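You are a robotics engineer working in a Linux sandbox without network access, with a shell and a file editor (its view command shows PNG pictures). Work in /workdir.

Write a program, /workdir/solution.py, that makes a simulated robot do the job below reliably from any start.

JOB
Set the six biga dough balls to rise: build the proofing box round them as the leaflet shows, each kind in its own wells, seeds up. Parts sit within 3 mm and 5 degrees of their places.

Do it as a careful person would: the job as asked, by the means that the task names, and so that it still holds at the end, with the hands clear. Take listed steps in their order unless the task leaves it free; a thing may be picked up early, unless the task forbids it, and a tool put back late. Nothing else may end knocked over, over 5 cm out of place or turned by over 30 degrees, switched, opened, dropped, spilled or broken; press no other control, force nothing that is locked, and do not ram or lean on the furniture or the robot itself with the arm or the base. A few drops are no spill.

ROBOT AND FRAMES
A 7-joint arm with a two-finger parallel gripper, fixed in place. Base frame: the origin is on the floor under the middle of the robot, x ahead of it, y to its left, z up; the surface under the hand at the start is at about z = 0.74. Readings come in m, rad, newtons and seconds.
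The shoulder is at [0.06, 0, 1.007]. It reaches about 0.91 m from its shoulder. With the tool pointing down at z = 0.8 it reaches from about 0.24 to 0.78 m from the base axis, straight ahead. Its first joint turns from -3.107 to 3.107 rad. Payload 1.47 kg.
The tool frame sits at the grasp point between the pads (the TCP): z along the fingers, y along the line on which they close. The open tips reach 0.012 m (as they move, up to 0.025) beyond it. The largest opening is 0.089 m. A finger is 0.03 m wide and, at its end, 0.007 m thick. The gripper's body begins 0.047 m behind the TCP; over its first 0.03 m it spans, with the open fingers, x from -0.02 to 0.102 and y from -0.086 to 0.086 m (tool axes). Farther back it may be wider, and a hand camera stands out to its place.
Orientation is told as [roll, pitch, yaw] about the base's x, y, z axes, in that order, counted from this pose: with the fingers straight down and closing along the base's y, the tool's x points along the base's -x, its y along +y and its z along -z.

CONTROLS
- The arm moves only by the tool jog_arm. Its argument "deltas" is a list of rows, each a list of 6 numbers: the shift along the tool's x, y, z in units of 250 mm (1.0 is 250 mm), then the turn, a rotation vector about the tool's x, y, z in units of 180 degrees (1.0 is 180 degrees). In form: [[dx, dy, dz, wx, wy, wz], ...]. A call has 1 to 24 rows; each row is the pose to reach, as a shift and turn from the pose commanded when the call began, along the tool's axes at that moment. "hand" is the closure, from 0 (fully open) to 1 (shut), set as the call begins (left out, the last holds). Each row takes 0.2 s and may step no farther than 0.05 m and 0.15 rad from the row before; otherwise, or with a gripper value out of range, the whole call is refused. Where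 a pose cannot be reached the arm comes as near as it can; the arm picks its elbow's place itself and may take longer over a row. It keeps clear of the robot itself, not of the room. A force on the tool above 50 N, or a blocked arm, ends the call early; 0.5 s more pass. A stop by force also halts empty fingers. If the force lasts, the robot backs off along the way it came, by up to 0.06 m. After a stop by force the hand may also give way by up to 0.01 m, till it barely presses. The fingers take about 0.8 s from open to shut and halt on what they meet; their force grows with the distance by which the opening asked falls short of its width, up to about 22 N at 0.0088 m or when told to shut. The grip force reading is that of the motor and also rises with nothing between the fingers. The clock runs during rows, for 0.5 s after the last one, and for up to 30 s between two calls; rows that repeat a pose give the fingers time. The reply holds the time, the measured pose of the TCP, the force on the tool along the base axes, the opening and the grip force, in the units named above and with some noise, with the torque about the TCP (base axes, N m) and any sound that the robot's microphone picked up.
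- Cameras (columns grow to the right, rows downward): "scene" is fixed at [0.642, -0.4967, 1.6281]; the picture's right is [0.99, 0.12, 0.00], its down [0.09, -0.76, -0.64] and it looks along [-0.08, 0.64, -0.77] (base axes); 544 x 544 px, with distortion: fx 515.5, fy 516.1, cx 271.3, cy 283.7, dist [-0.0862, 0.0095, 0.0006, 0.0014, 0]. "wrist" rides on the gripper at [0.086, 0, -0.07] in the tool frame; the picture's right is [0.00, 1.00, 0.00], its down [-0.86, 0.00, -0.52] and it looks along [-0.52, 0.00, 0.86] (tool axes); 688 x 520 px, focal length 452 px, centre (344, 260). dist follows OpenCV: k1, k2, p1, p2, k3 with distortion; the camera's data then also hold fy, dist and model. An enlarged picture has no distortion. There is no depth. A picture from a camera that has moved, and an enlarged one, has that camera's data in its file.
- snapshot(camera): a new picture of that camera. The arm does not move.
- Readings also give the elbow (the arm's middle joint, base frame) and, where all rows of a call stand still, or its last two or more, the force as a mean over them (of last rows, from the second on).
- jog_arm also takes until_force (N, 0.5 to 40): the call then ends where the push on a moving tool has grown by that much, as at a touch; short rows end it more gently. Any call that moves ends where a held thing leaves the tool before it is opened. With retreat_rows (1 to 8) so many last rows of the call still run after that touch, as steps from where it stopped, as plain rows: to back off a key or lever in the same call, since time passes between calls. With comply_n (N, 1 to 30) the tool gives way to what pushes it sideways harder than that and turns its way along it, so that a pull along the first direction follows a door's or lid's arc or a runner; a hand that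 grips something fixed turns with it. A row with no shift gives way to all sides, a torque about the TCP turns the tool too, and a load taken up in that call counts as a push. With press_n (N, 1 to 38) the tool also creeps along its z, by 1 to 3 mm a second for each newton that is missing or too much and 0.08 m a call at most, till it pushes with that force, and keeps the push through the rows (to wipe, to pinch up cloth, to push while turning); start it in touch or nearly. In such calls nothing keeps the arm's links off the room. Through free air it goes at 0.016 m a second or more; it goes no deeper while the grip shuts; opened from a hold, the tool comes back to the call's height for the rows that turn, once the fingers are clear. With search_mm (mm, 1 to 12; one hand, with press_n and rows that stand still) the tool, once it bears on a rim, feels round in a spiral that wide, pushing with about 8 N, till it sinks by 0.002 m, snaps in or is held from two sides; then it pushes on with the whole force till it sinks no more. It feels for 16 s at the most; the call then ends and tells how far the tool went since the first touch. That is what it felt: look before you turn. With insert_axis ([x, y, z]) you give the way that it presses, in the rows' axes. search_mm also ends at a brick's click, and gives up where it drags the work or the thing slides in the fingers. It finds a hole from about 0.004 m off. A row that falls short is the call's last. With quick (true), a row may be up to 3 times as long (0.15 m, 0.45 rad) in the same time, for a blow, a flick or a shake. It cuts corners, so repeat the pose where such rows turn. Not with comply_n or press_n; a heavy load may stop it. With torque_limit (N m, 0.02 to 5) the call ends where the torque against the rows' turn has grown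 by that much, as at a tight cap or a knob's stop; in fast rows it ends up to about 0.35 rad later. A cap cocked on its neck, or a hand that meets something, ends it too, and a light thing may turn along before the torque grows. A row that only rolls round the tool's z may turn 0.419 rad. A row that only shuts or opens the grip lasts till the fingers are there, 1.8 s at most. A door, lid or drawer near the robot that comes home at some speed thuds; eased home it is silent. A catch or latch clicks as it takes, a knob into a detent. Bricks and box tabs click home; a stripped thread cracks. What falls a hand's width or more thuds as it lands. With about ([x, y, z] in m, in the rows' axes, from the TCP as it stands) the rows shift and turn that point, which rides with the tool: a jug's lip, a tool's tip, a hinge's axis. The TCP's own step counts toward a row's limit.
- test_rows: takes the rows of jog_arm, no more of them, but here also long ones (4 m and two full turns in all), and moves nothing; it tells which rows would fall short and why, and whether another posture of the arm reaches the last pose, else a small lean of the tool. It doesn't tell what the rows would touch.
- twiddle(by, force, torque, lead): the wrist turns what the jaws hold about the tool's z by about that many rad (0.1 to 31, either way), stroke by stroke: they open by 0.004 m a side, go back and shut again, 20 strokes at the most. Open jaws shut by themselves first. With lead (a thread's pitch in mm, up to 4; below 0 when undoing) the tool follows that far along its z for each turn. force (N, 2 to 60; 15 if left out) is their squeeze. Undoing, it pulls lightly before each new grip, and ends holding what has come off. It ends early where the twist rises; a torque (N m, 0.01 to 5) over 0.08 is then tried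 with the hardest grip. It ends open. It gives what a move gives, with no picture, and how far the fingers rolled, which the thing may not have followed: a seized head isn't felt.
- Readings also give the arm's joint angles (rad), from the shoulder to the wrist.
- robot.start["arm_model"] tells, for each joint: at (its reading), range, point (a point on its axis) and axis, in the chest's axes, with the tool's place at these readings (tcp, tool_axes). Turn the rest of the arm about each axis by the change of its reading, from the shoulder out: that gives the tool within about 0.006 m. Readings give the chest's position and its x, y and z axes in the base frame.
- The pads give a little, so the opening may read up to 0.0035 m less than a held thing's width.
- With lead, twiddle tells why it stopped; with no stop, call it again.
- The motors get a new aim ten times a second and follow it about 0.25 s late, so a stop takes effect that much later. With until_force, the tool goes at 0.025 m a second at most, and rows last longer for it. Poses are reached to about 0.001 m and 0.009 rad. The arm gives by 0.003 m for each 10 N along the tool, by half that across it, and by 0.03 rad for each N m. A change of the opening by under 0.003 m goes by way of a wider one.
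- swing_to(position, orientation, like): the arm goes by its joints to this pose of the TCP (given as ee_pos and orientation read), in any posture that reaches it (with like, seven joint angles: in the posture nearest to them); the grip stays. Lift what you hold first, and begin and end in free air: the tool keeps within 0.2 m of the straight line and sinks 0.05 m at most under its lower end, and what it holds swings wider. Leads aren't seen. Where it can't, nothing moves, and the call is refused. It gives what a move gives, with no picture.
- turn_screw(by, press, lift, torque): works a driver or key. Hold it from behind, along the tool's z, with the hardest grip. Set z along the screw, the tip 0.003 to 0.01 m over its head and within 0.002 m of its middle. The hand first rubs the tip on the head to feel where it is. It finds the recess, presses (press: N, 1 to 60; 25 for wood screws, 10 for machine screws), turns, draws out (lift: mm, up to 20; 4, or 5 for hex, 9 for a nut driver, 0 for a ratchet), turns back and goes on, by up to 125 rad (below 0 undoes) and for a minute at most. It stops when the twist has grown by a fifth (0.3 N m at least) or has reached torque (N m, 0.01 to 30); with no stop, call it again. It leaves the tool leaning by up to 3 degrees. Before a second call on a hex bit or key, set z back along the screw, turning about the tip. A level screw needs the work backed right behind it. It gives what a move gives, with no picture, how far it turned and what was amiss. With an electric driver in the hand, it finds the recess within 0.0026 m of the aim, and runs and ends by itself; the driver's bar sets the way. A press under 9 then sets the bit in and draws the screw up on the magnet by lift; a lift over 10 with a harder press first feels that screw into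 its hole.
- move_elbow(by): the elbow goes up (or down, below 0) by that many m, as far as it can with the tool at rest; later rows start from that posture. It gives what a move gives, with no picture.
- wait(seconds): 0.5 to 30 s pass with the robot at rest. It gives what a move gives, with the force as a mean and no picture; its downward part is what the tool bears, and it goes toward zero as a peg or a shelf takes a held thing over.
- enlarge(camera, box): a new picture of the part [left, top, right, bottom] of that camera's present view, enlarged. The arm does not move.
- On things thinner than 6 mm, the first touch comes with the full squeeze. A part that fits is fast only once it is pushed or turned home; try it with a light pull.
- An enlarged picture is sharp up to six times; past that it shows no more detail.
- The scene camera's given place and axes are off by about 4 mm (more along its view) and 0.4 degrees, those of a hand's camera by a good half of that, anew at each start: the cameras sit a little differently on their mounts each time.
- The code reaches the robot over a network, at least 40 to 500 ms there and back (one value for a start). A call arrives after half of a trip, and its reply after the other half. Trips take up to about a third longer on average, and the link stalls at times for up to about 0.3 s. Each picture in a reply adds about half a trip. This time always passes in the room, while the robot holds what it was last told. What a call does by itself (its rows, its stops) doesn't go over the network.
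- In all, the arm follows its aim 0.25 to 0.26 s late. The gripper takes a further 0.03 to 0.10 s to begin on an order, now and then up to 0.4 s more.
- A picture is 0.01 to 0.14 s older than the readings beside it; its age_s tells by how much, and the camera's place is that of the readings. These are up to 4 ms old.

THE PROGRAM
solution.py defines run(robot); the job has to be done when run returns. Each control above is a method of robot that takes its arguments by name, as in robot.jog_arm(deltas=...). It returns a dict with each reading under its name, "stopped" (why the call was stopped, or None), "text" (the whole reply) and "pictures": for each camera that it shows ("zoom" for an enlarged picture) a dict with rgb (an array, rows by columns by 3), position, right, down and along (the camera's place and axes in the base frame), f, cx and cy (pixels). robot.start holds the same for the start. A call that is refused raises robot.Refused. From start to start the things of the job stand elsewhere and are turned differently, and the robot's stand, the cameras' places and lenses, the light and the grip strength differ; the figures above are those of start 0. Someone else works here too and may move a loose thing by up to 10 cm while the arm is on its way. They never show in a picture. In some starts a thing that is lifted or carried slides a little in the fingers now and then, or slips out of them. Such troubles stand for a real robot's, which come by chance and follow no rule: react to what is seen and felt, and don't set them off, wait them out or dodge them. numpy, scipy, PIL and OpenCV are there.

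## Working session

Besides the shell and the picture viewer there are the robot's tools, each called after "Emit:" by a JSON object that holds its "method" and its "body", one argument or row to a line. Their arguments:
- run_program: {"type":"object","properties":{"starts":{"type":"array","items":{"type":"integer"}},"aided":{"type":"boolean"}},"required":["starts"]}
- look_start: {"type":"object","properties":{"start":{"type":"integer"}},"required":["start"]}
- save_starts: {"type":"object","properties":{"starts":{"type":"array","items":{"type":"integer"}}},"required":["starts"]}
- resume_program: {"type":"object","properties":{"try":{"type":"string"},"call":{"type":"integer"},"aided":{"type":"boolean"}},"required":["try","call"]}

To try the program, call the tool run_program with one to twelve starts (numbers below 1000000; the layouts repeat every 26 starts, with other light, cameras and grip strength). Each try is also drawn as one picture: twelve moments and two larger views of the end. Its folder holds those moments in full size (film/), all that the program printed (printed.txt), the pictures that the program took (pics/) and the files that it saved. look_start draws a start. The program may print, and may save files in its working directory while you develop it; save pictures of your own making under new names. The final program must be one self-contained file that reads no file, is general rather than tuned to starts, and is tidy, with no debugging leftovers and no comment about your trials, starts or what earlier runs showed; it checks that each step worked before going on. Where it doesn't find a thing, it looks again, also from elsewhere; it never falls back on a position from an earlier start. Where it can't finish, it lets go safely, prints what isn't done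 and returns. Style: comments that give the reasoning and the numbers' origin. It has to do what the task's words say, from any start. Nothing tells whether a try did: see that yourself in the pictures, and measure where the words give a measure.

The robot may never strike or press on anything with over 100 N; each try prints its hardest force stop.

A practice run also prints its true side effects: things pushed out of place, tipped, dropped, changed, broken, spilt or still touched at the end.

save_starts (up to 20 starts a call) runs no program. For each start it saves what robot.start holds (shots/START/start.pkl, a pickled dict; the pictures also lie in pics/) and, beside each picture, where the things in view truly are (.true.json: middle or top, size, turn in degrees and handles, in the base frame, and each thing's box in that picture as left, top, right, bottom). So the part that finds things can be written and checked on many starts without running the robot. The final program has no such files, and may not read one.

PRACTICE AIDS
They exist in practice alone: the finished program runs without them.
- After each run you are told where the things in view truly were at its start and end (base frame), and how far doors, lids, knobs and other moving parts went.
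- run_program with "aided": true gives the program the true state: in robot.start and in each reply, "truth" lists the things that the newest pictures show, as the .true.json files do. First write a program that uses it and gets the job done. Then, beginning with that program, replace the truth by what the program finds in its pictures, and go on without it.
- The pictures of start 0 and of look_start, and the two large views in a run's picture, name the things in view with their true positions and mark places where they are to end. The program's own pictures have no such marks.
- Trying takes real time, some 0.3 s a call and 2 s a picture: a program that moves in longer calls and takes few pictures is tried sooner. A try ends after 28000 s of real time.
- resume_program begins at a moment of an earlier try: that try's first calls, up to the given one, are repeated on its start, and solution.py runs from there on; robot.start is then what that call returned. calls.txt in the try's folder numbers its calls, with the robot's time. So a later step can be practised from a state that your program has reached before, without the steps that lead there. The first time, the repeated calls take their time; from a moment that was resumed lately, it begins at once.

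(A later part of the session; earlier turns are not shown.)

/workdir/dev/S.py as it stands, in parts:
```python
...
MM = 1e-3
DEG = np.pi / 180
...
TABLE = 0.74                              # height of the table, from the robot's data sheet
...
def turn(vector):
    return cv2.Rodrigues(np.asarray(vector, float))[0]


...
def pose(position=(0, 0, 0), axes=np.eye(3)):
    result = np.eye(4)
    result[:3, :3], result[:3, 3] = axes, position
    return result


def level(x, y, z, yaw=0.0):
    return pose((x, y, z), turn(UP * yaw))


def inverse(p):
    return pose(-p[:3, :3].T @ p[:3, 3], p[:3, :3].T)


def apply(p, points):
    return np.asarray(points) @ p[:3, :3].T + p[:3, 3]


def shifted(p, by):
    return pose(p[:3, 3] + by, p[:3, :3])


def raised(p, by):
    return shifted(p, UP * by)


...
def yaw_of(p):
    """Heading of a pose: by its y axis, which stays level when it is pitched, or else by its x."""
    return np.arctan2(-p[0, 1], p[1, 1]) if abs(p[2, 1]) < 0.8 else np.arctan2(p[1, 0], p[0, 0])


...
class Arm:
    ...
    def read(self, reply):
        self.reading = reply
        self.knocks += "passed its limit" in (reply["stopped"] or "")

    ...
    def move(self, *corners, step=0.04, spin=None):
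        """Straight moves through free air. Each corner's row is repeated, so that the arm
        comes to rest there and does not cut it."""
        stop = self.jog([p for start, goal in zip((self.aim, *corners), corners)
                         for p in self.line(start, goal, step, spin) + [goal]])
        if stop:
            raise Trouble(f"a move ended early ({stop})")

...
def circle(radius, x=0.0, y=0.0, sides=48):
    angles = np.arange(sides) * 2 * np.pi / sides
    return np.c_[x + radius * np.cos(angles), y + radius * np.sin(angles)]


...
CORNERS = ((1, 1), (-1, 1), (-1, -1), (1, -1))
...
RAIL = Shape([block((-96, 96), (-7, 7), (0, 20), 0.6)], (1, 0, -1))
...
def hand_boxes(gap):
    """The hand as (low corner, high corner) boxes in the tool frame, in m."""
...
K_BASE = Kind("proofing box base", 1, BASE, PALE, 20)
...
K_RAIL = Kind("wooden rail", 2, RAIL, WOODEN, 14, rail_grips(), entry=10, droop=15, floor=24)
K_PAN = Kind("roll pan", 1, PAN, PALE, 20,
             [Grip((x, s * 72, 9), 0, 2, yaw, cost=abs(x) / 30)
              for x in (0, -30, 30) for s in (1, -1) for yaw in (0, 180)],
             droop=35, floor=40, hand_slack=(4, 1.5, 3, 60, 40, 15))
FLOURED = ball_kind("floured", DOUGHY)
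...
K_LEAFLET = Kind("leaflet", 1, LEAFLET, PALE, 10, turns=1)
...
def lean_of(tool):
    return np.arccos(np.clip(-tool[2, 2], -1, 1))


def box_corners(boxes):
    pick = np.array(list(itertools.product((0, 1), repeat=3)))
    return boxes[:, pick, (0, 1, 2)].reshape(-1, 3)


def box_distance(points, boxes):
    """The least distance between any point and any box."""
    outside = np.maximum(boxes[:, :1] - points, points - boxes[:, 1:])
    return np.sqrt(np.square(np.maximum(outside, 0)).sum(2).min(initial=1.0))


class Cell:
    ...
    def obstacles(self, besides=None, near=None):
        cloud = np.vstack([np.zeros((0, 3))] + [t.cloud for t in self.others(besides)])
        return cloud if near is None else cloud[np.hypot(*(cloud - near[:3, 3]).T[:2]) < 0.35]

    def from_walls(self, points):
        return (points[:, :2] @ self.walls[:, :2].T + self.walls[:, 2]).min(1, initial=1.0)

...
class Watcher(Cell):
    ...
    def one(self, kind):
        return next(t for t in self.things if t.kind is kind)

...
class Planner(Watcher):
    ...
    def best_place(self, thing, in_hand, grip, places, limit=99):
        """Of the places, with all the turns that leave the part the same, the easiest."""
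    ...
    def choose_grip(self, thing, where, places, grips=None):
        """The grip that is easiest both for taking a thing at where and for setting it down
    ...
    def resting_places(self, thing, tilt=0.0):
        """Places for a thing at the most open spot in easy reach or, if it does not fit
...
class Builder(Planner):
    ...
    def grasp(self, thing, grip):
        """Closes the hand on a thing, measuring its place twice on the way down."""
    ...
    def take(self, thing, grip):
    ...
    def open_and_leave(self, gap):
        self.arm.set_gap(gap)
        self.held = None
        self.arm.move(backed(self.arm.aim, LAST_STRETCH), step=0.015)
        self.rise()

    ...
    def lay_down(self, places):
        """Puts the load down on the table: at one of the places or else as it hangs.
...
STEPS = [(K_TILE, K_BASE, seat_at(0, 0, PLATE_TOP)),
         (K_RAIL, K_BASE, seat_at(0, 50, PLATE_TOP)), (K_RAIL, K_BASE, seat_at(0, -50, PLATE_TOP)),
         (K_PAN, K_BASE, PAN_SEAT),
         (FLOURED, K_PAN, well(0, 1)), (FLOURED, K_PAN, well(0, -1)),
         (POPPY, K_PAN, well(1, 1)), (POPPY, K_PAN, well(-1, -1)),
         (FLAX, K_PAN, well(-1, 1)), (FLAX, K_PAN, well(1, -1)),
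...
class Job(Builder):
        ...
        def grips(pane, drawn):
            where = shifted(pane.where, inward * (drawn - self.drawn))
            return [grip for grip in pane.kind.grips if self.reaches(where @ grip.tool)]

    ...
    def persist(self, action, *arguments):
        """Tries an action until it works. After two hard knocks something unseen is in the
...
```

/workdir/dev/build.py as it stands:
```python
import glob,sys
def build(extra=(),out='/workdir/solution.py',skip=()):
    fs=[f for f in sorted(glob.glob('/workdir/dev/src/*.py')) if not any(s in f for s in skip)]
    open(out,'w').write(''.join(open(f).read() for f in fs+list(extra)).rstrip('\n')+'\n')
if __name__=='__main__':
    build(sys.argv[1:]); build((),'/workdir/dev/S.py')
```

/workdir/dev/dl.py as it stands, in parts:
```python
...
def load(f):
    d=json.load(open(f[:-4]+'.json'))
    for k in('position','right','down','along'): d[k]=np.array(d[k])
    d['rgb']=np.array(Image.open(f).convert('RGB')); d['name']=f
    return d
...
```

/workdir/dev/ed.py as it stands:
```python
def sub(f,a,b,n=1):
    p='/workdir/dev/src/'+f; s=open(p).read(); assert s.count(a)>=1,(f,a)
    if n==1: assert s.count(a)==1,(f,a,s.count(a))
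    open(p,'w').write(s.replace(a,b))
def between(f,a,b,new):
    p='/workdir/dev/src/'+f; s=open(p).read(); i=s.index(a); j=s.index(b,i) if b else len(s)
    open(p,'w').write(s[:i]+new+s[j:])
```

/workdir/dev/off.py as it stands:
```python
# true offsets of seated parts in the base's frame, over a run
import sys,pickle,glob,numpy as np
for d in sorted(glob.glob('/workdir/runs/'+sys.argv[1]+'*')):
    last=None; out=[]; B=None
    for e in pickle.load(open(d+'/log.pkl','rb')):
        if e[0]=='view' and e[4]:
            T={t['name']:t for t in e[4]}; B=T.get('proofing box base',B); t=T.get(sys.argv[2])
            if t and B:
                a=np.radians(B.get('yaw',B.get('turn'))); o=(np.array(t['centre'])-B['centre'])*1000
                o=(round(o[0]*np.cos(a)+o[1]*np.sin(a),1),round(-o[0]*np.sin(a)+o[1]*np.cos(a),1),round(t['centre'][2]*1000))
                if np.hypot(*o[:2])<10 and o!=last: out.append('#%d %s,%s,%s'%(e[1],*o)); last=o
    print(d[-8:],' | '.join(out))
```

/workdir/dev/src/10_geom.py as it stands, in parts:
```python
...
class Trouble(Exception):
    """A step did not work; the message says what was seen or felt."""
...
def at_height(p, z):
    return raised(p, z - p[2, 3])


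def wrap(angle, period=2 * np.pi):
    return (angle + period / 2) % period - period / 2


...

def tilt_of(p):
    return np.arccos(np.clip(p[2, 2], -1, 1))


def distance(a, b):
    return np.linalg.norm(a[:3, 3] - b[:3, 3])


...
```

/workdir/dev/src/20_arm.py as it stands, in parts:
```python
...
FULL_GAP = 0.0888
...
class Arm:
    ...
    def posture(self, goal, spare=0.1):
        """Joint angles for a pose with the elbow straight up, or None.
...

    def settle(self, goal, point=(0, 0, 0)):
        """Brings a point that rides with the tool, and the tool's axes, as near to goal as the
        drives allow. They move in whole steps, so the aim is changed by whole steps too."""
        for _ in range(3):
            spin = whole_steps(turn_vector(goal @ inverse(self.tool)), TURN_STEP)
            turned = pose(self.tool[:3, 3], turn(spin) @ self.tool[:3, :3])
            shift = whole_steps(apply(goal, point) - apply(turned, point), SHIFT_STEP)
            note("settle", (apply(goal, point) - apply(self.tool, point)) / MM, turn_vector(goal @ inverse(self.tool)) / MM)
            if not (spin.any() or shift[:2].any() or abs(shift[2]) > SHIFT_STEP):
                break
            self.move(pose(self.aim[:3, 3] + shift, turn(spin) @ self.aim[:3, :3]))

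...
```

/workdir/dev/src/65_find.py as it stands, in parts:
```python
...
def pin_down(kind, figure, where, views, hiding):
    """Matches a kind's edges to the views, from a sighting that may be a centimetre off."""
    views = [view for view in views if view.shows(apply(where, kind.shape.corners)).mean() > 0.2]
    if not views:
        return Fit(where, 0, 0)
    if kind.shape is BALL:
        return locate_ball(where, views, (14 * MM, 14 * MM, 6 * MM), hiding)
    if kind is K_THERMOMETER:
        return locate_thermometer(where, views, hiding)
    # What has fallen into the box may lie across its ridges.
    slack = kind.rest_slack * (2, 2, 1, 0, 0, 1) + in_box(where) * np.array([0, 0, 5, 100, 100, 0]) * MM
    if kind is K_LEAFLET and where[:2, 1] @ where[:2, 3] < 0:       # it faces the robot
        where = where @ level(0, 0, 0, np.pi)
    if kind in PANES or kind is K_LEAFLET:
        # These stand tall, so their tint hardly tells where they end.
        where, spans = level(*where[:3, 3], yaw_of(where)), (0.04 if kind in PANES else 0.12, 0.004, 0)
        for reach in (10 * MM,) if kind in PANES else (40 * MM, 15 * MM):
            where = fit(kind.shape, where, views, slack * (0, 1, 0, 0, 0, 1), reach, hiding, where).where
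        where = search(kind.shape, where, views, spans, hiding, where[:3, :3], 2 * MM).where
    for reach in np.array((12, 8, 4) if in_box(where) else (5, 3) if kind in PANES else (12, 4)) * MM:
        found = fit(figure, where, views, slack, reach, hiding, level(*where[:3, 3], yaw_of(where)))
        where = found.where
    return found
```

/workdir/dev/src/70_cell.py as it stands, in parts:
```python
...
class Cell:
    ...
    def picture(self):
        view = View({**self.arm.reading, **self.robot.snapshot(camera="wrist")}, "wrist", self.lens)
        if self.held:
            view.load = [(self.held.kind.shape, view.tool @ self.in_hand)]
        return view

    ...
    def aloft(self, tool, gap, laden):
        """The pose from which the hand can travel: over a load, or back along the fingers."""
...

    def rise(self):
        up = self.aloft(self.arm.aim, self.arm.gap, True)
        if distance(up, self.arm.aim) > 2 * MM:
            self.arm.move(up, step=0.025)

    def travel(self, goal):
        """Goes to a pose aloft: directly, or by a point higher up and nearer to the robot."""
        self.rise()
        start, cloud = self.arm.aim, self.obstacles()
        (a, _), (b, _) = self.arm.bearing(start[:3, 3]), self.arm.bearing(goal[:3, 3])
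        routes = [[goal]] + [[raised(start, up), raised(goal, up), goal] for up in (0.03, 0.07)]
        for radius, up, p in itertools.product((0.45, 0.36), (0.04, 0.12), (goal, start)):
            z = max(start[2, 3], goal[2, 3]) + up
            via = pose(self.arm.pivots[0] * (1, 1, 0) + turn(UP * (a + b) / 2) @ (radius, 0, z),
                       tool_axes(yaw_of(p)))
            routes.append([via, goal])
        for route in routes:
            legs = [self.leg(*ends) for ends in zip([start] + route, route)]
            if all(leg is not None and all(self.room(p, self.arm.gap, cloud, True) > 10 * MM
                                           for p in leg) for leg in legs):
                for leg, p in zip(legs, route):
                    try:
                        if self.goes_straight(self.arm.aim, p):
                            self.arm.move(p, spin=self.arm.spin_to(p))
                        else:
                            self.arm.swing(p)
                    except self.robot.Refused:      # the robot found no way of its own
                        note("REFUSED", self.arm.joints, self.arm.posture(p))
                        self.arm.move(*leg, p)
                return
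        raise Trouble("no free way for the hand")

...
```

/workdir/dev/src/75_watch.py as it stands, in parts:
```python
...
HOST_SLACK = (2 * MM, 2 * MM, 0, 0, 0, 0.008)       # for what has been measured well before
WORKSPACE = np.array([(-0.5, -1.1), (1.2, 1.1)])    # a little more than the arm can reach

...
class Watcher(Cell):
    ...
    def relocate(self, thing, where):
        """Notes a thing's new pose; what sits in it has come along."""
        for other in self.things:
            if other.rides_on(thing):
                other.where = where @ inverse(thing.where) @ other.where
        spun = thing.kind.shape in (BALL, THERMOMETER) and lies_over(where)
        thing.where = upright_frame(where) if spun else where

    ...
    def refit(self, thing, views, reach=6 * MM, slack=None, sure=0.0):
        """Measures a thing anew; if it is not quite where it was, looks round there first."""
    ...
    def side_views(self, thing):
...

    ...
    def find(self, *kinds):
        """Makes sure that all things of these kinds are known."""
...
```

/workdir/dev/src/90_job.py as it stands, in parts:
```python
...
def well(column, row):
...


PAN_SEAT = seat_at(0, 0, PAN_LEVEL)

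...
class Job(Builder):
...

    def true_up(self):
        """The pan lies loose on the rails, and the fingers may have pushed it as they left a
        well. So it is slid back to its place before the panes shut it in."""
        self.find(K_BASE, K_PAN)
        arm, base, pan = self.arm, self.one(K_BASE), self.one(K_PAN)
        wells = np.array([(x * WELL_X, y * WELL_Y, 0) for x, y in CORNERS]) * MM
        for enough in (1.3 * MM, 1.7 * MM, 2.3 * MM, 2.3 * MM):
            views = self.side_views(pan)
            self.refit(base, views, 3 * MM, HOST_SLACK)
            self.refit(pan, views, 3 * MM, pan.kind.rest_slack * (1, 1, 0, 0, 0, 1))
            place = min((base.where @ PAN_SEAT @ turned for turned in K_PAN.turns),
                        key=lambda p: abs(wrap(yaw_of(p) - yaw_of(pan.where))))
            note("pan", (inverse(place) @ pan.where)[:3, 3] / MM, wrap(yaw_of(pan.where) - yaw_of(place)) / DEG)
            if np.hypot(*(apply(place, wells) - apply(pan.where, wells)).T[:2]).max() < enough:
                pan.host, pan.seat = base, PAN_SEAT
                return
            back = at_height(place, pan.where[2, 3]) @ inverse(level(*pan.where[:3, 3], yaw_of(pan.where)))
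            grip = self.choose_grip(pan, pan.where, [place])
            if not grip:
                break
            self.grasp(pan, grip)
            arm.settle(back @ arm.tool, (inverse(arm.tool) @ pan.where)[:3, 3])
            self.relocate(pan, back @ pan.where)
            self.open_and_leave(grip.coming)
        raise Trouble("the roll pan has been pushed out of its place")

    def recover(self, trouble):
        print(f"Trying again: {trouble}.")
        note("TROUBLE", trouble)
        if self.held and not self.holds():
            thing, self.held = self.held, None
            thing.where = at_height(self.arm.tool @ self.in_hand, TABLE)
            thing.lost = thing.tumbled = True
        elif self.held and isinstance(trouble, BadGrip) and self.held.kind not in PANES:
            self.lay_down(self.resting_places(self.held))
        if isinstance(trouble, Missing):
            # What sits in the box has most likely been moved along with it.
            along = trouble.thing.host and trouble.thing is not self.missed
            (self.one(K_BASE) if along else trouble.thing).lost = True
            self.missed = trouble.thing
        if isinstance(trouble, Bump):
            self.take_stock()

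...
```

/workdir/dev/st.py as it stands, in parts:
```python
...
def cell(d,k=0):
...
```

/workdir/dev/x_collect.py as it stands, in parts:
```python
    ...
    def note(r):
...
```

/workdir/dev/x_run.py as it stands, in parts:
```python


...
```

```bash
cd /workdir; cat > dev/x_side.py <<'E'

def tipping(c):
    rail = c.one(K_RAIL)
    edge = pose((0, RAIL.box[0, 1], 0))
    spots = c.table[::11]; tree = KDTree(c.obstacles(rail)[:, :2])
    spots = spots[np.abs(np.hypot(*(spots - c.arm.pivots[0, :2]).T) - 0.5) < 0.14]
    sides = ConvexHull(c.table).equations
    cand = []
    for s in spots:
        for yaw in range(0, 360, 20):
            p = level(*s, TABLE, yaw * DEG); pts = apply(p, [(x, -.01, 0) for x in np.linspace(-.09, .09, 7)])[:, :2]
            cand.append((min(tree.query(pts)[0].min(), -(pts @ sides[:, :2].T + sides[:, 2]).max()), p))
    for room, p in sorted(cand, key=lambda x: -x[0])[:300]:
        places = [raised(p, 6 * MM) @ edge @ pose(axes=turn((52 * DEG, 0, 0))) @ inverse(edge)]
        g = K_RAIL.grips[0]
        if c.best_place(rail, inverse(g.tool), g, places)[1] is None: continue
        g = c.choose_grip(rail, rail.where, places, K_RAIL.grips[:396])
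        if g: return rail, g, places, room
_step = Job.step
def step(c, kind, host, seat):
    if seat is STEPS[1][2]:
        rail, g, places, room = tipping(c)
        c.take(rail, g); c.lay_down(places); note('TIPPED')
    if kind is FLOURED:
        pan = c.one(K_PAN); g = c.choose_grip(pan, pan.where, [pan.where]); c.grasp(pan, g)
        c.arm.move(shifted(c.arm.aim, (.003, -.002, 0)) @ level(0, 0, 0, .02)); c.open_and_leave(g.coming); note('PUSHED')
        return c.persist(c.true_up)
    _step(c, kind, host, seat)
Job.step = step
LAST = 5
E
cat > dev/t96.py <<'E'
from st import *
exec(open('x_side.py').read())
for d in sorted(glob.glob('/workdir/runs/035*')):
    c=cell(d,1); t0=time.time(); r=tipping(c); print(d,r and r[3],time.time()-t0,len(c.resting_places(c.one(K_RAIL))))
E
cd dev; python3 t96.py; cat res.py
```

```text
/workdir/runs/035_start15 0.04222656250000001 1.8454394340515137 1
/workdir/runs/035_start17 0.03328500678240313 1.8723680973052979 1
/workdir/runs/035_start19 0.04651984543815593 2.2983036041259766 1
/workdir/runs/035_start21 0.018634120669812754 2.7458131313323975 1
import sys,pickle,glob,numpy as np
sys.path.insert(0,'/workdir/dev')
from build import build
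d=glob.glob('/workdir/runs/'+sys.argv[1]+'*')[0]; n=int(sys.argv[2]); last=int(sys.argv[3]) if len(sys.argv)>3 else 16
drv=sys.argv[4] if len(sys.argv)>4 else 'dev/x_run.py'
st=[e[1] for e in pickle.load(open(d+'/log.pkl','rb')) if e[0]=='state' and e[1]['n']==n][0]
model=pickle.load(open('/workdir/shots/0/start.pkl','rb'))['arm_model']
open('/tmp/x_state.py','w').write('STATE = pickle.loads(%r)\nMODEL = %r\nLAST = %d\n'%(pickle.dumps(st),model,last))
build(['dev/x_debug.py',drv,'/tmp/x_state.py']); build((),'/workdir/dev/S.py')
print(d,'call',st['call']-1,st['clock'])
```

```bash
cd /workdir; python3 dev/build.py dev/x_debug.py dev/x_run.py dev/x_side.py
```

```text
(no output)
```

Emit:
{"method": "run_program", "body": {
  "starts": [15,17,19],
  "aided": true
}}

```text
start 15: the program ran to its end; ended at 310 s after 138 calls; force stops 0; side effects: none; picture: runs/036_start15/film.png
truly, at the start (base frame, m): proofing box base middle [0.467, -0.044, 0.799], turned -97.0 degrees; terracotta warming tile middle [0.306, -0.044, 0.748], turned -93.0 degrees; roll pan middle [0.558, -0.305, 0.752], turned -95.0 degrees; wooden rail middle [0.609, -0.067, 0.75], turned -88.0 degrees; wooden rail middle [0.654, -0.063, 0.75], turned -94.0 degrees; floured dough ball middle [0.37, -0.524, 0.758], turned -170.0 degrees; floured dough ball middle [0.398, -0.3, 0.77], turned 132.0 degrees; poppy seed dough ball middle [0.386, -0.395, 0.77], turned 7.0 degrees; poppy seed dough ball middle [0.264, -0.491, 0.763], turned -180.0 degrees; flax seed dough ball middle [0.312, -0.161, 0.758], turned 92.0 degrees; flax seed dough ball middle [0.469, -0.499, 0.758], turned -150.0 degrees; short side pane middle [0.533, 0.201, 0.797], turned -82.0 degrees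; short side pane middle [0.572, 0.207, 0.797], turned -82.0 degrees; long side pane middle [0.612, 0.212, 0.797], turned -82.0 degrees; long side pane middle [0.652, 0.217, 0.797], turned -82.0 degrees; proofing box lid middle [0.386, 0.274, 0.759], turned -92.0 degrees
truly, at the end (base frame, m): proofing box base middle [0.467, -0.044, 0.799], turned -97.0 degrees; terracotta warming tile middle [0.466, -0.043, 0.768], turned -97.0 degrees; roll pan middle [0.558, -0.305, 0.752], turned -95.0 degrees; wooden rail middle [0.609, -0.067, 0.75], turned -88.0 degrees; wooden rail middle [0.382, 0.534, 0.747], turned -179.0 degrees; floured dough ball middle [0.37, -0.524, 0.758], turned -170.0 degrees; floured dough ball middle [0.398, -0.3, 0.77], turned 132.0 degrees; poppy seed dough ball middle [0.386, -0.395, 0.77], turned 7.0 degrees; poppy seed dough ball middle [0.264, -0.491, 0.763], turned -180.0 degrees; flax seed dough ball middle [0.312, -0.161, 0.758], turned 92.0 degrees; flax seed dough ball middle [0.469, -0.499, 0.758], turned -150.0 degrees; short side pane middle [0.533, 0.201, 0.797], turned -82.0 degrees; short side pane middle [0.572, 0.207, 0.797], turned -82.0 degrees; long side pane middle [0.612, 0.212, 0.797], turned -82.0 degrees; long side pane middle [0.652, 0.217, 0.797], turned -82.0 degrees; proofing box lid middle [0.386, 0.272, 0.759], turned -92.0 degrees
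lost []
Trying again: there is no way to stand the rail up.
Trying again: a move ended early (stopped in row 7: the held thing left the tool; the commanded pose is now the measured one).
Trying again: no free way for the hand.
Trying again: no free way for the hand.
Trying again: no free way for the hand.
Trying again: no free way for the hand.
Trying again: no free way for the hand.
GIVE UP at 1 no free way for the hand

start 17: the program ran to its end; ended at 506 s after 237 calls; force stops 0; side effects: none; picture: runs/036_start17/film.png
truly, at the start (base frame, m): proofing box base middle [0.398, 0.337, 0.799], turned -47.0 degrees; terracotta warming tile middle [0.269, 0.221, 0.748], turned -44.0 degrees; roll pan middle [0.682, 0.199, 0.752], turned -138.0 degrees; wooden rail middle [0.502, 0.416, 0.75], turned -43.0 degrees; wooden rail middle [0.576, 0.41, 0.75], turned -45.0 degrees; floured dough ball middle [0.352, 0.12, 0.758], turned -97.0 degrees; floured dough ball middle [0.555, 0.084, 0.77], turned -91.0 degrees; poppy seed dough ball middle [0.604, -0.083, 0.758], turned -19.0 degrees; poppy seed dough ball middle [0.64, 0.015, 0.77], turned 143.0 degrees; flax seed dough ball middle [0.833, 0.048, 0.758], turned -122.0 degrees; flax seed dough ball middle [0.467, 0.055, 0.77], turned 145.0 degrees; short side pane middle [0.223, 0.589, 0.797], turned -30.0 degrees; short side pane middle [0.243, 0.623, 0.797], turned -30.0 degrees; long side pane middle [0.263, 0.658, 0.797], turned -30.0 degrees; long side pane middle [0.283, 0.693, 0.797], turned -30.0 degrees; proofing box lid middle [0.136, 0.453, 0.759], turned -46.0 degrees
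truly, at the end (base frame, m): proofing box base middle [0.398, 0.337, 0.799], turned -47.0 degrees; roll pan middle [0.4, 0.338, 0.792], turned 133.0 degrees; floured dough ball middle [0.352, 0.12, 0.758], turned -97.0 degrees; floured dough ball middle [0.555, 0.084, 0.77], turned -91.0 degrees; poppy seed dough ball middle [0.604, -0.083, 0.758], turned -19.0 degrees; poppy seed dough ball middle [0.64, 0.015, 0.77], turned 143.0 degrees; flax seed dough ball middle [0.833, 0.048, 0.758], turned -122.0 degrees; flax seed dough ball middle [0.467, 0.055, 0.77], turned 145.0 degrees; short side pane middle [0.223, 0.589, 0.797], turned -30.0 degrees; short side pane middle [0.243, 0.623, 0.797], turned -30.0 degrees; long side pane middle [0.263, 0.658, 0.797], turned -30.0 degrees; long side pane middle [0.283, 0.693, 0.797], turned -30.0 degrees; proofing box lid middle [0.136, 0.453, 0.759], turned -46.0 degrees; dial thermometer middle [0.692, -0.051, 0.753], turned 81.0 degrees; leaflet middle [0.647, 0.591, 0.873], turned -46.0 degrees; slotted pane stand middle [0.253, 0.64, 0.755], turned -30.0 degrees
lost []
DONE 236

start 19: the program ran to its end; ended at 462 s after 242 calls; force stops 0; side effects: none; picture: runs/036_start19/film.png
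truly, at the start (base frame, m): proofing box base middle [0.426, 0.299, 0.799], turned -45.0 degrees; terracotta warming tile middle [0.274, 0.234, 0.748], turned -31.0 degrees; roll pan middle [0.696, 0.197, 0.752], turned -39.0 degrees; wooden rail middle [0.55, 0.383, 0.75], turned 122.0 degrees; wooden rail middle [0.262, 0.358, 0.75], turned 44.0 degrees; floured dough ball middle [0.537, -0.008, 0.77], turned 93.0 degrees; floured dough ball middle [0.846, -0.009, 0.758], turned 141.0 degrees; poppy seed dough ball middle [0.665, -0.087, 0.758], turned -138.0 degrees; poppy seed dough ball middle [0.459, 0.03, 0.77], turned -162.0 degrees; flax seed dough ball middle [0.716, -0.015, 0.758], turned -96.0 degrees; flax seed dough ball middle [0.578, 0.098, 0.77], turned 92.0 degrees; short side pane middle [0.277, 0.567, 0.797], turned -17.0 degrees; short side pane middle [0.288, 0.605, 0.797], turned -17.0 degrees; long side pane middle [0.3, 0.644, 0.797], turned -17.0 degrees; long side pane middle [0.312, 0.682, 0.797], turned -17.0 degrees; proofing box lid middle [0.124, 0.459, 0.759], turned -49.0 degrees
truly, at the end (base frame, m): proofing box base middle [0.426, 0.299, 0.799], turned -45.0 degrees; roll pan middle [0.427, 0.3, 0.792], turned -45.0 degrees; wooden rail middle [0.391, 0.264, 0.77], turned -45.0 degrees; floured dough ball middle [0.537, -0.008, 0.77], turned 93.0 degrees; floured dough ball middle [0.846, -0.009, 0.758], turned 141.0 degrees; poppy seed dough ball middle [0.665, -0.087, 0.758], turned -138.0 degrees; poppy seed dough ball middle [0.459, 0.03, 0.77], turned -162.0 degrees; flax seed dough ball middle [0.716, -0.015, 0.758], turned -96.0 degrees; flax seed dough ball middle [0.578, 0.098, 0.77], turned 92.0 degrees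; short side pane middle [0.277, 0.567, 0.797], turned -17.0 degrees; short side pane middle [0.288, 0.605, 0.797], turned -17.0 degrees; long side pane middle [0.3, 0.644, 0.797], turned -17.0 degrees; long side pane middle [0.312, 0.682, 0.797], turned -17.0 degrees; proofing box lid middle [0.124, 0.459, 0.759], turned -49.0 degrees; dial thermometer middle [0.919, 0.155, 0.753], turned -104.0 degrees; leaflet middle [0.719, 0.526, 0.873], turned -46.0 degrees
lost []
DONE 241
```

```bash
cd /workdir; for d in runs/036*; do echo $d; grep -E "=====|TROUBLE|TIPPED|PUSHED|^pan|^check|FOUND wooden|REFUSED" $d/log.txt | cut -c1-150; done; python3 dev/off.py 036 "roll pan"
```

```text
runs/036_start15
FOUND wooden rail [653.75,-62.98,740.32] 85.81 0
FOUND wooden rail [608.31,-66.6,739.02] -87.81 0
===== 0 terracotta warming tile after call 32
check [-0.03,0.89,0.] 0.04982 0.01415
===== 1 wooden rail after call 71
TIPPED
FOUND wooden rail [384.69,496.44,748.03] 0.2336 90
TROUBLE there is no way to stand the rail up
TROUBLE a move ended early (stopped in row 7: the held thing left the tool; the commanded pose is now the measured one)
TROUBLE no free way for the hand
TROUBLE no free way for the hand
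TROUBLE no free way for the hand
TROUBLE no free way for the hand
TROUBLE no free way for the hand
runs/036_start17
FOUND wooden rail [501.54,415.12,739.65] -42.58 0
FOUND wooden rail [575.2,408.81,738.9] -45.35 1.207e-06
===== 0 terracotta warming tile after call 26
check [0.05,-0.35,0.] 0.1409 0.02092
===== 1 wooden rail after call 50
TIPPED
FOUND wooden rail [368.15,532.9,747.97] 40.15 90
check [0.15,-0.23,0.] 0.1276 0.01478
===== 2 wooden rail after call 114
check [-0.1,-0.46,0.] 0.1741 0.007763
===== 3 roll pan after call 161
check [-1.35,-0.67,0.] 0.137 0.2595
===== 4 floured dough ball after call 186
PUSHED
pan [4.12,2.03,0.] -0.8912
pan [-1.52,-2.14,0.] 0.1192
pan [0.03,1.55,0.] 0.2846
runs/036_start19
FOUND wooden rail [258.63,356.74,744.76] 43.81 0
FOUND wooden rail [546.49,382.66,740.67] -57.96 0
===== 0 terracotta warming tile after call 48
check [-0.73,0.8,0.] 0.03171 0.03309
===== 1 wooden rail after call 74
TIPPED
FOUND wooden rail [387.3,513.11,747.47] 39.93 90
check [0.74,0.36,0.] 0.08552 0.01598
===== 2 wooden rail after call 124
check [0.28,0.23,0.] 0.03749 0.007625
===== 3 roll pan after call 169
check [0.19,0.21,0.] 0.06513 0.02866
===== 4 floured dough ball after call 191
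PUSHED
pan [2.81,1.62,0.] -1.138
pan [-0.17,-0.72,0.] 0.8481
pan [0.34,0.8,0.] -0.0478
_start15 
_start17 #178 -0.7,0.7,795 | #186 0.0,0.0,792 | #200 4.9,2.3,792 | #218 -1.4,-1.5,792 | #234 0.6,2.1,792
_start19 #185 -0.7,0.7,796 | #191 0.7,0.7,792 | #205 2.8,1.4,792 | #223 0.0,0.0,792 | #239 0.0,1.4,792
```

```bash
cd /workdir; cat dev/mv.sh dev/lg.sh; sed -n '/^TIPPED/,$p' runs/036_start15/log.txt | grep -v "cand\|snapshot" | grep -v "^  fit\|^  search" | cut -c1-210 | tail -48
```

```text
#!/bin/bash
# mv.sh RUN from to : moves and notes only
dev/lg.sh $1 $2 $3 ${4:-135} | grep -v "^  fit\|^  search\|cand\|^settle\|^wall" | sed -E "s/swing_to 0/sw/; s/ +/ /g"
#!/bin/bash
# lg.sh RUN from to : compact log between two call numbers
awk -v a=$2 -v b=$3 '/^#/{n=substr($1,2)+0} n>=a&&n<=b' runs/$1*/log.txt | grep -v snapshot | sed -E "s/jog_arm/j/; s/ q3 [-0-9.]*//; s/\{'hand': ([0-9.]{1,5})[0-9]*\}/h\1/; s/\{'until_force': ([0-9.]*)\}/u\1/; s/stopped in row ([0-9]*): the force.*/TOUCH\1/" | cut -c1-${4:-150}
TIPPED
#92 211.6 jog_arm 1 {'hand': 0.0} [408.1,364.3,902.1] F [-0.3,0.2,-0.2] [-0.01,-0.02,0.03] gap 88.9/0N q3 -0.02 
#93 213.0 jog_arm 2  [407.4,349.8,923.4] F [0.2,0.5,-0.7] [-0.03,0.03,0.04] gap 88.9/0N q3 -0.04 
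#94 216.7 swing_to 0  [298.5,434.8,1007.] F [0.3,-0.5,-0.6] [0.01,0.02,0.05] gap 88.9/0N q3 -0.01 
#96 223.0 swing_to 0  [291.9,412.1,998.3] F [-0.4,0.,0.5] [0.04,0.01,0.] gap 88.9/0N q3 -0.14 
FOUND wooden rail [384.69,496.44,748.03] 0.2336 90
#98 231.0 swing_to 0  [409.2,262.4,938.2] F [0.3,-0.7,-0.2] [0.01,0.04,0.05] gap 88.9/0N q3 -0.04 
#100 235.5 swing_to 0  [379.1,297.8,938.7] F [0.3,-0.3,0.1] [-0.01,-0.01,0.01] gap 88.9/0N q3 0.01 
TROUBLE there is no way to stand the rail up
#102 239.1 swing_to 0  [298.5,-299.,1176.1] F [-0.2,0.4,0.1] [0.02,-0.01,-0.02] gap 88.9/0N q3 -0.01 
#104 241.1 swing_to 0  [393.1,-188.6,1175.3] F [-0.5,-0.1,-0.5] [0.02,0.02,0.01] gap 88.9/0N q3 -0.01 
#106 243.1 swing_to 0  [439.2,-52.3,1175.4] F [0.3,0.,-0.5] [0.03,-0.02,0.02] gap 88.9/0N q3 0.00 
#108 245.1 swing_to 0  [431.4,92.3,1175.9] F [-0.5,-0.2,0.1] [0.,-0.02,0.03] gap 88.9/0N q3 0.01 
#110 247.1 swing_to 0  [370.4,223.4,1175.5] F [0.3,0.1,-0.6] [-0.04,-0.01,-0.02] gap 88.9/0N q3 0.01 
#112 249.3 swing_to 0  [265.4,322.7,1175.5] F [1.1,0.9,-0.1] [-0.01,0.01,0.03] gap 88.9/0N q3 0.02 
#114 252.7 swing_to 0  [564.7,364.2,1175.9] F [1.3,0.3,0.4] [0.03,0.02,0.01] gap 88.9/0N q3 -0.02 
#116 255.7 swing_to 0  [664.5,150.6,1176.] F [-0.5,-0.5,0.7] [0.,0.04,0.03] gap 88.9/0N q3 0.01 
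#118 257.9 swing_to 0  [677.,-84.,1175.8] F [0.2,0.6,0.1] [-0.02,0.01,0.] gap 88.9/0N q3 0.01 
#120 260.2 swing_to 0  [599.9,-307.8,1175.2] F [-0.5,-0.2,-1.9] [0.03,-0.02,0.03] gap 88.9/0N q3 -0.00 
#122 263.3 swing_to 0  [449.3,-485.5,1175.3] F [-0.6,-0.3,-0.9] [-0.01,-0.03,0.02] gap 88.9/0N q3 -0.03 
#124 278.0 swing_to 0  [408.8,261.6,937.6] F [-0.1,-0.8,-0.4] [-0.07,0.01,0.] gap 88.9/0N q3 0.05 
#126 283.3 swing_to 0  [379.,295.9,938.4] F [-1.,-1.2,0.2] [0.04,0.01,0.02] gap 88.9/0N q3 -0.02 
#128 287.7 jog_arm 1 {'hand': 0.6621621621621622} [379.,296.,938.4] F [0.3,-0.1,0.] [0.01,-0.03,0.01] gap 30.3/0N q3 -0.02 
#129 291.1 swing_to 0  [428.1,451.2,903.4] F [0.1,-1.8,0.] [-0.01,0.01,0.] gap 30.3/0N q3 0.01 
#131 296.4 jog_arm 7 {'until_force': 4} [426.5,470.9,808.9] F [-0.9,0.1,0.1] [0.,-0.05,0.] gap 30.3/0N q3 0.04 
#133 299.6 jog_arm 10 {'until_force': 4} [427.1,480.7,772.4] F [-0.1,-0.4,0.2] [0.01,0.01,0.02] gap 30.3/0N q3 0.04 
#134 301.0 jog_arm 1 {'hand': 1.0} [427.2,480.7,772.5] F [-0.5,0.5,0.6] [-0.01,0.03,0.03] gap 20.8/28N q3 0.04 
#135 302.8 jog_arm 5  [426.6,481.8,801.7] F [-0.5,0.9,-1.] [0.,-0.03,0.01] gap 20.8/28N q3 0.04 
#136 305.1 jog_arm 7  [426.4,480.5,922.6] F [-0.3,-0.3,-0.3] [0.01,0.,0.02] gap 0.1/20N q3 0.02 stopped in row 7: the held thing left the tool; the commanded pose is  stopped in row 7: the held thing left the t
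TROUBLE a move ended early (stopped in row 7: the held thing left the tool; the commanded pose is now the measured one)
#137 306.9 jog_arm 1 {'hand': 0.0} [426.4,480.5,922.3] F [0.3,-0.3,-0.1] [0.04,0.,0.01] gap 88.8/0N q3 0.02 
TROUBLE no free way for the hand
TROUBLE no free way for the hand
TROUBLE no free way for the hand
TROUBLE no free way for the hand
TROUBLE no free way for the hand
#138 309.4 jog_arm 3  [425.2,481.1,974.3] F [-0.2,0.4,-0.2] [0.01,0.04,0.] gap 88.8/0N q3 0.02 
```

```bash
cd /workdir; sed -n '/^PUSHED/,$p' runs/036_start17/log.txt | grep -v "cand\|snapshot" | cut -c1-170 | head -44
```

```text
PUSHED
#198 431.0 jog_arm 1 {'hand': 0.0} [348.5,285.5,898.1] F [0.2,0.7,-0.7] [0.01,-0.01,0.] gap 88.7/0N q3 0.03 
#199 435.4 swing_to 0  [420.6,326.9,969.9] F [0.1,-0.5,0.] [0.02,0.,0.02] gap 88.7/0N q3 0.17 
#201 440.0 swing_to 0  [388.7,359.2,970.] F [-0.1,0.3,0.6] [-0.01,-0.03,0.04] gap 88.7/0N q3 0.18 
  fit BASE [200.,202.] d [-1.1,-0.29,0.] [0.,0.,-0.08] sup 0.99 0.99 at [398.12,336.,739.89] -47.01
  fit BASE [200.,202.] d [-1.1,-0.29,0.] [0.,0.,-0.08] sup 0.99 0.99 at [398.12,336.,739.89] -47.01
  fit PAN [200.,202.] d [-0.11,-0.33,-0.] [-0.,-0.,11.35] sup 0.25 0.18 at [396.86,336.97,779.89] -46.12
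  search PAN [202.] d [5.,-2.,0.] sup 0.74 0.74 at [402.18,335.12,779.89]
  fit PAN [202.] d [0.71,-0.33,0.] [-0.3,-0.05,-19.71] sup 0.92 0.89 at [402.42,334.37,779.89] -47.90
pan [4.12,2.03,0.] -0.8912
#203 443.2 jog_arm 1 {'hand': 0.8648648648648649} [388.7,359.2,969.9] F [-0.7,0.5,0.4] [-0.01,-0.02,0.] gap 12.1/0N q3 0.18 
#204 447.7 swing_to 0  [455.6,383.2,898.] F [-0.2,0.2,0.2] [-0.02,0.02,-0.03] gap 12.1/0N q3 -0.02 
  fit PAN [205.] d [-0.35,-0.36,0.] [-1.73,1.79,0.9] sup 0.86 0.85 at [401.92,334.39,779.89] -47.85
#206 451.2 jog_arm 5 {'until_force': 4} [455.2,383.,853.4] F [-0.5,-0.1,0.4] [-0.01,0.,0.] gap 12.1/0N q3 -0.02 
  fit PAN [205.,207.] d [-0.03,-0.03,0.] [-1.58,1.63,0.29] sup 0.79 0.67 at [401.88,334.39,779.89] -47.83
#208 455.0 jog_arm 11 {'until_force': 4} [455.2,383.,814.1] F [-0.6,-0.6,3.] [-0.05,0.03,-0.01] gap 12.1/0N q3 -0.01 
#209 456.3 jog_arm 1 {'hand': 1.0} [455.3,383.1,813.5] F [0.,0.3,1.5] [0.02,0.02,-0.06] gap 2.9/25N q3 -0.01 
settle [-4.3,1.62,0.] [0.,0.,15.55]
#210 457.6 jog_arm 2  [450.5,384.,813.3] F [2.,-0.2,2.5] [0.02,-0.03,0.01] gap 2.9/25N q3 -0.01 
settle [-0.48,1.77,0.2] [1.46,1.37,-3.45]
#211 458.9 jog_arm 2  [449.9,385.1,813.2] F [0.5,-1.,3.5] [0.01,-0.01,-0.01] gap 2.9/25N q3 -0.01 
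settle [0.27,0.61,0.15] [2.83,-0.1,-1.45]
#212 460.1 jog_arm 2  [449.7,387.4,813.4] F [0.2,-0.8,0.8] [-0.01,0.,0.04] gap 2.9/25N q3 -0.01 
#213 461.4 jog_arm 1 {'hand': 0.8648648648648649} [449.9,387.5,813.3] F [0.5,-0.1,0.6] [0.01,-0.01,0.03] gap 12.0/0N q3 -0.01 
#214 463.3 jog_arm 5  [450.3,387.7,854.1] F [-0.6,-0.2,0.2] [-0.02,0.01,-0.01] gap 12.0/0N q3 -0.01 
#215 464.8 jog_arm 3  [450.7,387.4,898.7] F [0.,-0.2,0.3] [-0.02,0.,-0.03] gap 12.0/0N q3 -0.01 
#216 466.7 jog_arm 1 {'hand': 0.0} [450.7,387.5,898.6] F [-0.1,-0.7,0.1] [0.04,0.,0.] gap 88.7/0N q3 -0.01 
#217 468.1 swing_to 0  [420.4,325.3,968.9] F [-0.2,0.3,0.1] [0.02,0.01,0.01] gap 88.7/0N q3 0.01 
#219 472.8 swing_to 0  [387.5,359.1,970.] F [-0.3,0.6,0.5] [-0.02,0.01,0.03] gap 88.7/0N q3 0.03 
  fit BASE [218.,220.] d [-0.04,0.12,0.] [0.,0.,0.44] sup 0.74 0.64 at [398.18,336.11,739.89] -46.99
  fit BASE [218.,220.] d [-0.04,0.12,0.] [0.,0.,0.45] sup 0.74 0.64 at [398.18,336.11,739.89] -46.99
  fit PAN [218.,220.] d [-1.14,-1.76,0.] [-0.,0.,0.89] sup 0.92 0.95 at [395.58,335.75,779.89] -46.87
pan [-1.52,-2.14,0.] 0.1192
#221 475.9 jog_arm 1 {'hand': 0.8648648648648649} [387.7,359.,969.8] F [-0.3,0.,-0.1] [0.01,0.01,0.03] gap 12.4/0N q3 0.03 
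#222 477.4 swing_to 0  [343.1,286.9,898.] F [0.5,0.3,-0.2] [0.,-0.02,-0.02] gap 12.4/0N q3 0.06 
  fit PAN [223.] d [0.44,0.43,0.] [2.38,-2.,0.64] sup 0.93 0.90 at [396.19,335.72,779.89] -46.83
#224 480.9 jog_arm 5 {'until_force': 4} [344.1,285.7,853.9] F [-0.1,-0.6,-0.4] [-0.05,0.02,0.02] gap 12.4/0N q3 0.06 
  fit PAN [223.,225.] d [0.04,0.01,0.] [1.35,-1.09,0.09] sup 0.88 0.75 at [396.22,335.7,779.89] -46.82
#226 484.7 jog_arm 11 {'until_force': 4} [343.9,285.8,814.] F [-0.3,1.1,0.9] [0.05,-0.03,-0.01] gap 12.4/0N q3 0.07 
#227 486.1 jog_arm 1 {'hand': 1.0} [343.6,285.6,813.7] F [0.3,-0.4,0.1] [-0.01,0.02,-0.03] gap 2.8/26N q3 0.07 
settle [2.6,0.35,0.] [0.,0.,-2.08]
#228 487.4 jog_arm 2  [346.5,285.9,813.8] F [-0.6,0.6,0.2] [0.03,0.05,0.04] gap 2.8/26N q3 0.06 
settle [-0.3,0.05,-0.1] [0.,0.,-2.08]
#229 488.7 jog_arm 1 {'hand': 0.8648648648648649} [346.7,286.,814.] F [0.7,0.6,-0.1] [0.02,-0.02,0.] gap 12.0/0N q3 0.06 
```

```bash
cd /workdir/dev; cat > t97.py <<'E'
from st import *
d=glob.glob('/workdir/runs/036_start15')[0]
c=cell(d,1); V={e[1]:e for e in pickle.load(open(d+'/log.pkl','rb')) if e[0]=='view'}
tool=V[132][2].copy(); tool[:3,3]=np.array([426.4,480.5,922.3])*MM
print(c.walls, lean_of(tool)/DEG, yaw_of(tool)/DEG)
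for gap in (.03,.0888):
    print(gap,c.from_walls(apply(tool,box_corners(hand_boxes(gap)))).min(),{t.kind.name:round(box_distance(apply(inverse(tool),t.cloud),hand_boxes(gap))/MM) for t in c.things if t.kind is K_LEAFLET})
E
python3 t97.py; cd ..; python3 dev/rl.py 036_start15 3 0.7 95 113 130
```

```text
[[-1.    0.    0.94]
 [-0.   -1.    0.54]] 13.120733508495887 -179.79415611205232
0.03 0.00135512903306223 {'leaflet': 387}
0.0888 -0.01762372573201043 {'leaflet': 387}
```

View /workdir/v/a.png

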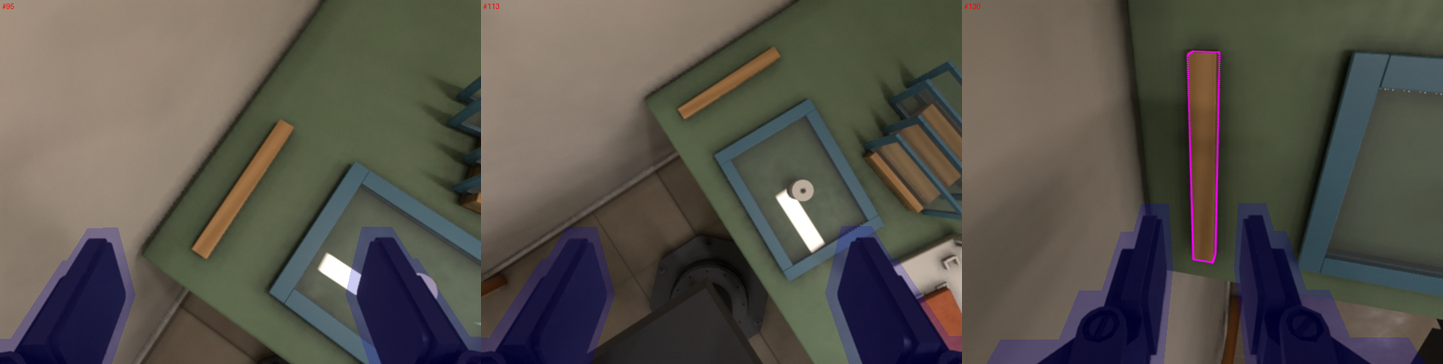

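```bash
cd /workdir/dev; cat > /tmp/e1.py <<'E'
from ed import *
between('70_cell.py','    def rise(self):','    def travel','''    def rise(self):
        """Lifts the hand over all parts and, by a wall or the leaflet, draws it away from that."""
        arm, cloud = self.arm, self.obstacles()
        up = self.aloft(arm.aim, arm.gap, True)
        if distance(up, arm.aim) > 2 * MM:
            arm.move(up, step=0.025)

        def room(tool):
            return self.room(tool, arm.gap if self.held else FULL_GAP, cloud, True)

        if room(up) < 11 * MM:
            around = [shifted(up, (*way, 0.01)) for way in circle(0.045, sides=12)]
            arm.move(max([up] + [p for p in around if arm.posture(p) is not None], key=room))

''')
between('90_job.py','    def true_up(self):','    def recover','''    def slide_pan(self, pan, back):
        """Moves the pan on the rails by back, measuring in pictures how far it has come."""
        arm = self.arm
        grip = self.choose_grip(pan, pan.where, [back @ pan.where])
        if not grip:
            raise Trouble("there is no way to take the roll pan")
        self.grasp(pan, grip)
        goal = back @ levelled(pan.where)
        for _ in range(5):
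            self.refit(pan, [self.picture()], 3 * MM, FLAT_SLACK)
            if wells_off(pan.where, goal) < 0.8 * MM:
                break
            before = arm.tool
            arm.settle(goal @ inverse(levelled(pan.where)) @ before,
                       (inverse(before) @ pan.where)[:3, 3], tries=1)
            moved = levelled(arm.tool @ inverse(before) @ pan.where)
            self.relocate(pan, at_height(moved, goal[2, 3]))
        self.open_and_leave(grip.coming)

    def true_up(self):
        """The pan lies loose on the rails, and the fingers may have pushed it as they left a
        well. So it is slid back to its place before the panes shut it in."""
        self.find(K_BASE, K_PAN)
        base, pan = self.one(K_BASE), self.one(K_PAN)
        pan.host, pan.seat = base, PAN_SEAT
        for enough in np.array([1.6, 1.8, 2.3, 2.3]) * MM:
            views = self.side_views(pan)
            self.refit(base, views, 3 * MM, HOST_SLACK)
            self.refit(pan, views, 3 * MM, FLAT_SLACK, sure=0.2)
            place = min((base.where @ PAN_SEAT @ turned for turned in K_PAN.turns),
                        key=lambda p: wells_off(pan.where, p))
            note("pan", (inverse(place) @ pan.where)[:3, 3] / MM, wrap(yaw_of(pan.where) - yaw_of(place)) / DEG)
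            if wells_off(pan.where, place) < enough:
                return
            self.slide_pan(pan, at_height(place, pan.where[2, 3]) @ inverse(levelled(pan.where)))
        raise Trouble("the roll pan has been pushed out of its place")

''')
sub('90_job.py','''PAN_SEAT = seat''','''def wells_off(pan, place):
    """How far the pan's outer wells are from where they would be with the pan at place."""
    wells = [well(*corner)[:3, 3] for corner in CORNERS]
    return np.hypot(*(apply(pan, wells) - apply(place, wells)).T[:2]).max()


PAN_SEAT = seat''')
sub('10_geom.py','''def tilt_of(p):''','''def levelled(p):
    return level(*p[:3, 3], yaw_of(p))


def tilt_of(p):''')
sub('65_find.py','level(*where[:3, 3], yaw_of(where))','levelled(where)',2)
sub('75_watch.py','level(*where[:3, 3], yaw_of(where))','levelled(where)')
sub('75_watch.py','''WORKSPACE =''','''FLAT_SLACK = (8 * MM, 8 * MM, 0, 0, 0, 0.08)        # for what can only have slid
WORKSPACE =''')
sub('20_arm.py','def settle(self, goal, point=(0, 0, 0)):','def settle(self, goal, point, tries=3):')
sub('20_arm.py','''        for _ in range(3):
            spin = whole''','''        for _ in range(tries):
            spin = whole''')
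E
PYTHONPATH=. python3 /tmp/e1.py; cd ..; python3 dev/build.py dev/x_debug.py dev/x_run.py; python3 -c "
import sys; sys.path.insert(0,'dev'); import S"; sed -n '/^TIPPED/,/^check/p' runs/036_start17/log.txt | grep -v "cand\|snapshot" | sed -n '/FOUND/,$p' | cut -c1-150 | sed -n 8,36p;  python3 dev/rl.py 036_start17 3 0.7 88 90 2>&1 | tail -1
```

```text
#80 196.1 jog_arm 1 {'hand': 1.0} [558.6,426.4,778.9] F [-0.5,-0.2,-0.1] [0.03,0.,0.01] gap 14.1/28N q3 0.04 
#81 198.0 jog_arm 5  [558.8,426.,808.5] F [0.1,-0.6,-0.5] [0.01,0.01,-0.03] gap 14.1/28N q3 0.04 
#82 200.2 jog_arm 7  [557.9,426.5,927.4] F [0.6,-0.9,-0.1] [0.06,0.02,0.01] gap 14.1/28N q3 0.06 
  fit RAIL [83.] d [0.07,-0.28,0.76] [-2.11,4.09,-1.63] sup 1.00 1.00 at [574.54,409.06,888.98] -45.14
#84 203.3 jog_arm 7  [384.9,424.6,925.2] F [0.3,0.,-0.7] [0.06,0.04,-0.02] gap 14.1/28N q3 0.10 
  fit RAIL [85.] d [0.27,-0.02,0.79] [-1.48,-9.58,0.08] sup 1.00 1.00 at [401.16,406.61,886.34] -46.64
  fit BASE [85.] d [0.58,-0.01,0.] [0.,0.,-1.3] sup 0.90 0.88 at [398.64,335.65,739.89] -47.03
  fit BASE [85.] d [0.58,-0.,0.] [0.,0.,-1.31] sup 0.89 0.88 at [398.64,335.65,739.89] -47.03
#86 205.4 jog_arm 3  [420.3,387.3,925.2] F [-1.3,1.2,0.4] [0.,-0.01,0.01] gap 14.1/28N q3 0.07 
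#87 211.0 jog_arm 8 {'until_force': 4} [420.3,387.5,813.8] F [-0.6,1.,0.2] [-0.01,0.03,0.01] gap 14.1/28N q3 0.08 
  fit RAIL [88.] d [-0.43,-0.02,0.01] [-0.29,10.98,-2.11] sup 1.00 1.00 at [436.21,369.38,774.47] -47.03
  fit BASE [85.,88.] d [-0.75,-0.01,0.] [0.,0.,-0.58] sup 0.73 0.75 at [398.13,336.19,739.89] -47.07
  fit BASE [85.,88.] d [-0.75,-0.01,0.] [0.,0.,-0.62] sup 0.73 0.75 at [398.13,336.19,739.89] -47.07
settle [-1.47,0.86,0.42] [-5.31,-7.76,-0.58]
#89 213.0 jog_arm 2  [418.9,389.4,814.2] F [-0.3,0.8,-0.4] [0.03,0.01,-0.01] gap 14.1/28N q3 0.08 
settle [-0.48,-0.77,-0.27] [1.44,2.61,-0.59]
#90 214.3 jog_arm 2  [418.,388.1,815.] F [0.3,-0.1,-1.7] [0.01,0.04,0.02] gap 14.1/28N q3 0.08 
settle [0.42,0.53,-1.07] [1.44,2.61,-0.59]
#91 215.8 jog_arm 3  [417.9,388.1,814.9] F [0.2,-0.1,-1.4] [0.,0.,-0.01] gap 14.1/28N q3 0.08 
#92 218.6 jog_arm 9 {'until_force': 3} [417.7,388.1,805.7] F [1.1,1.1,2.3] [0.06,0.02,-0.03] gap 14.1/28N q3 0.08 
#93 220.0 jog_arm 3  [417.6,388.1,805.7] F [2.4,2.3,1.9] [0.13,-0.02,-0.05] gap 14.1/28N q3 0.08 
entry False [2.2,2.4,3.3,0.13,-0.02,-0.04] 0.08156 -3.278
#94 224.9 jog_arm 20  [416.9,388.3,806.5] F [0.3,-0.5,0.8] [0.07,0.01,-0.06] gap 14.1/28N q3 0.04 
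#95 226.6 jog_arm 4  [417.2,387.8,806.6] F [0.6,1.7,1.4] [0.08,0.03,-0.03] gap 14.1/28N q3 0.04 
#96 227.8 jog_arm 2 {'until_force': 3} [417.6,387.7,806.] F [1.3,0.3,0.3] [0.08,0.,-0.04] gap 14.1/28N q3 0.04 
#97 229.3 jog_arm 3  [417.6,387.7,806.] F [1.3,1.,1.7] [0.05,-0.05,-0.04] gap 14.1/27N q3 0.04 
entry False [1.1,1.1,3.1,0.05,-0.05,-0.03] 0.002552 -2.977
#98 234.2 jog_arm 20  [416.8,389.2,807.1] F [1.,-0.7,1.1] [0.,0.02,0.] gap 14.1/28N q3 0.05 
#99 235.9 jog_arm 4  [418.,388.1,806.1] F [-0.1,0.1,-0.5] [0.02,0.01,-0.01] gap 14.1/28N q3 0.05 
KeyError: 90
```

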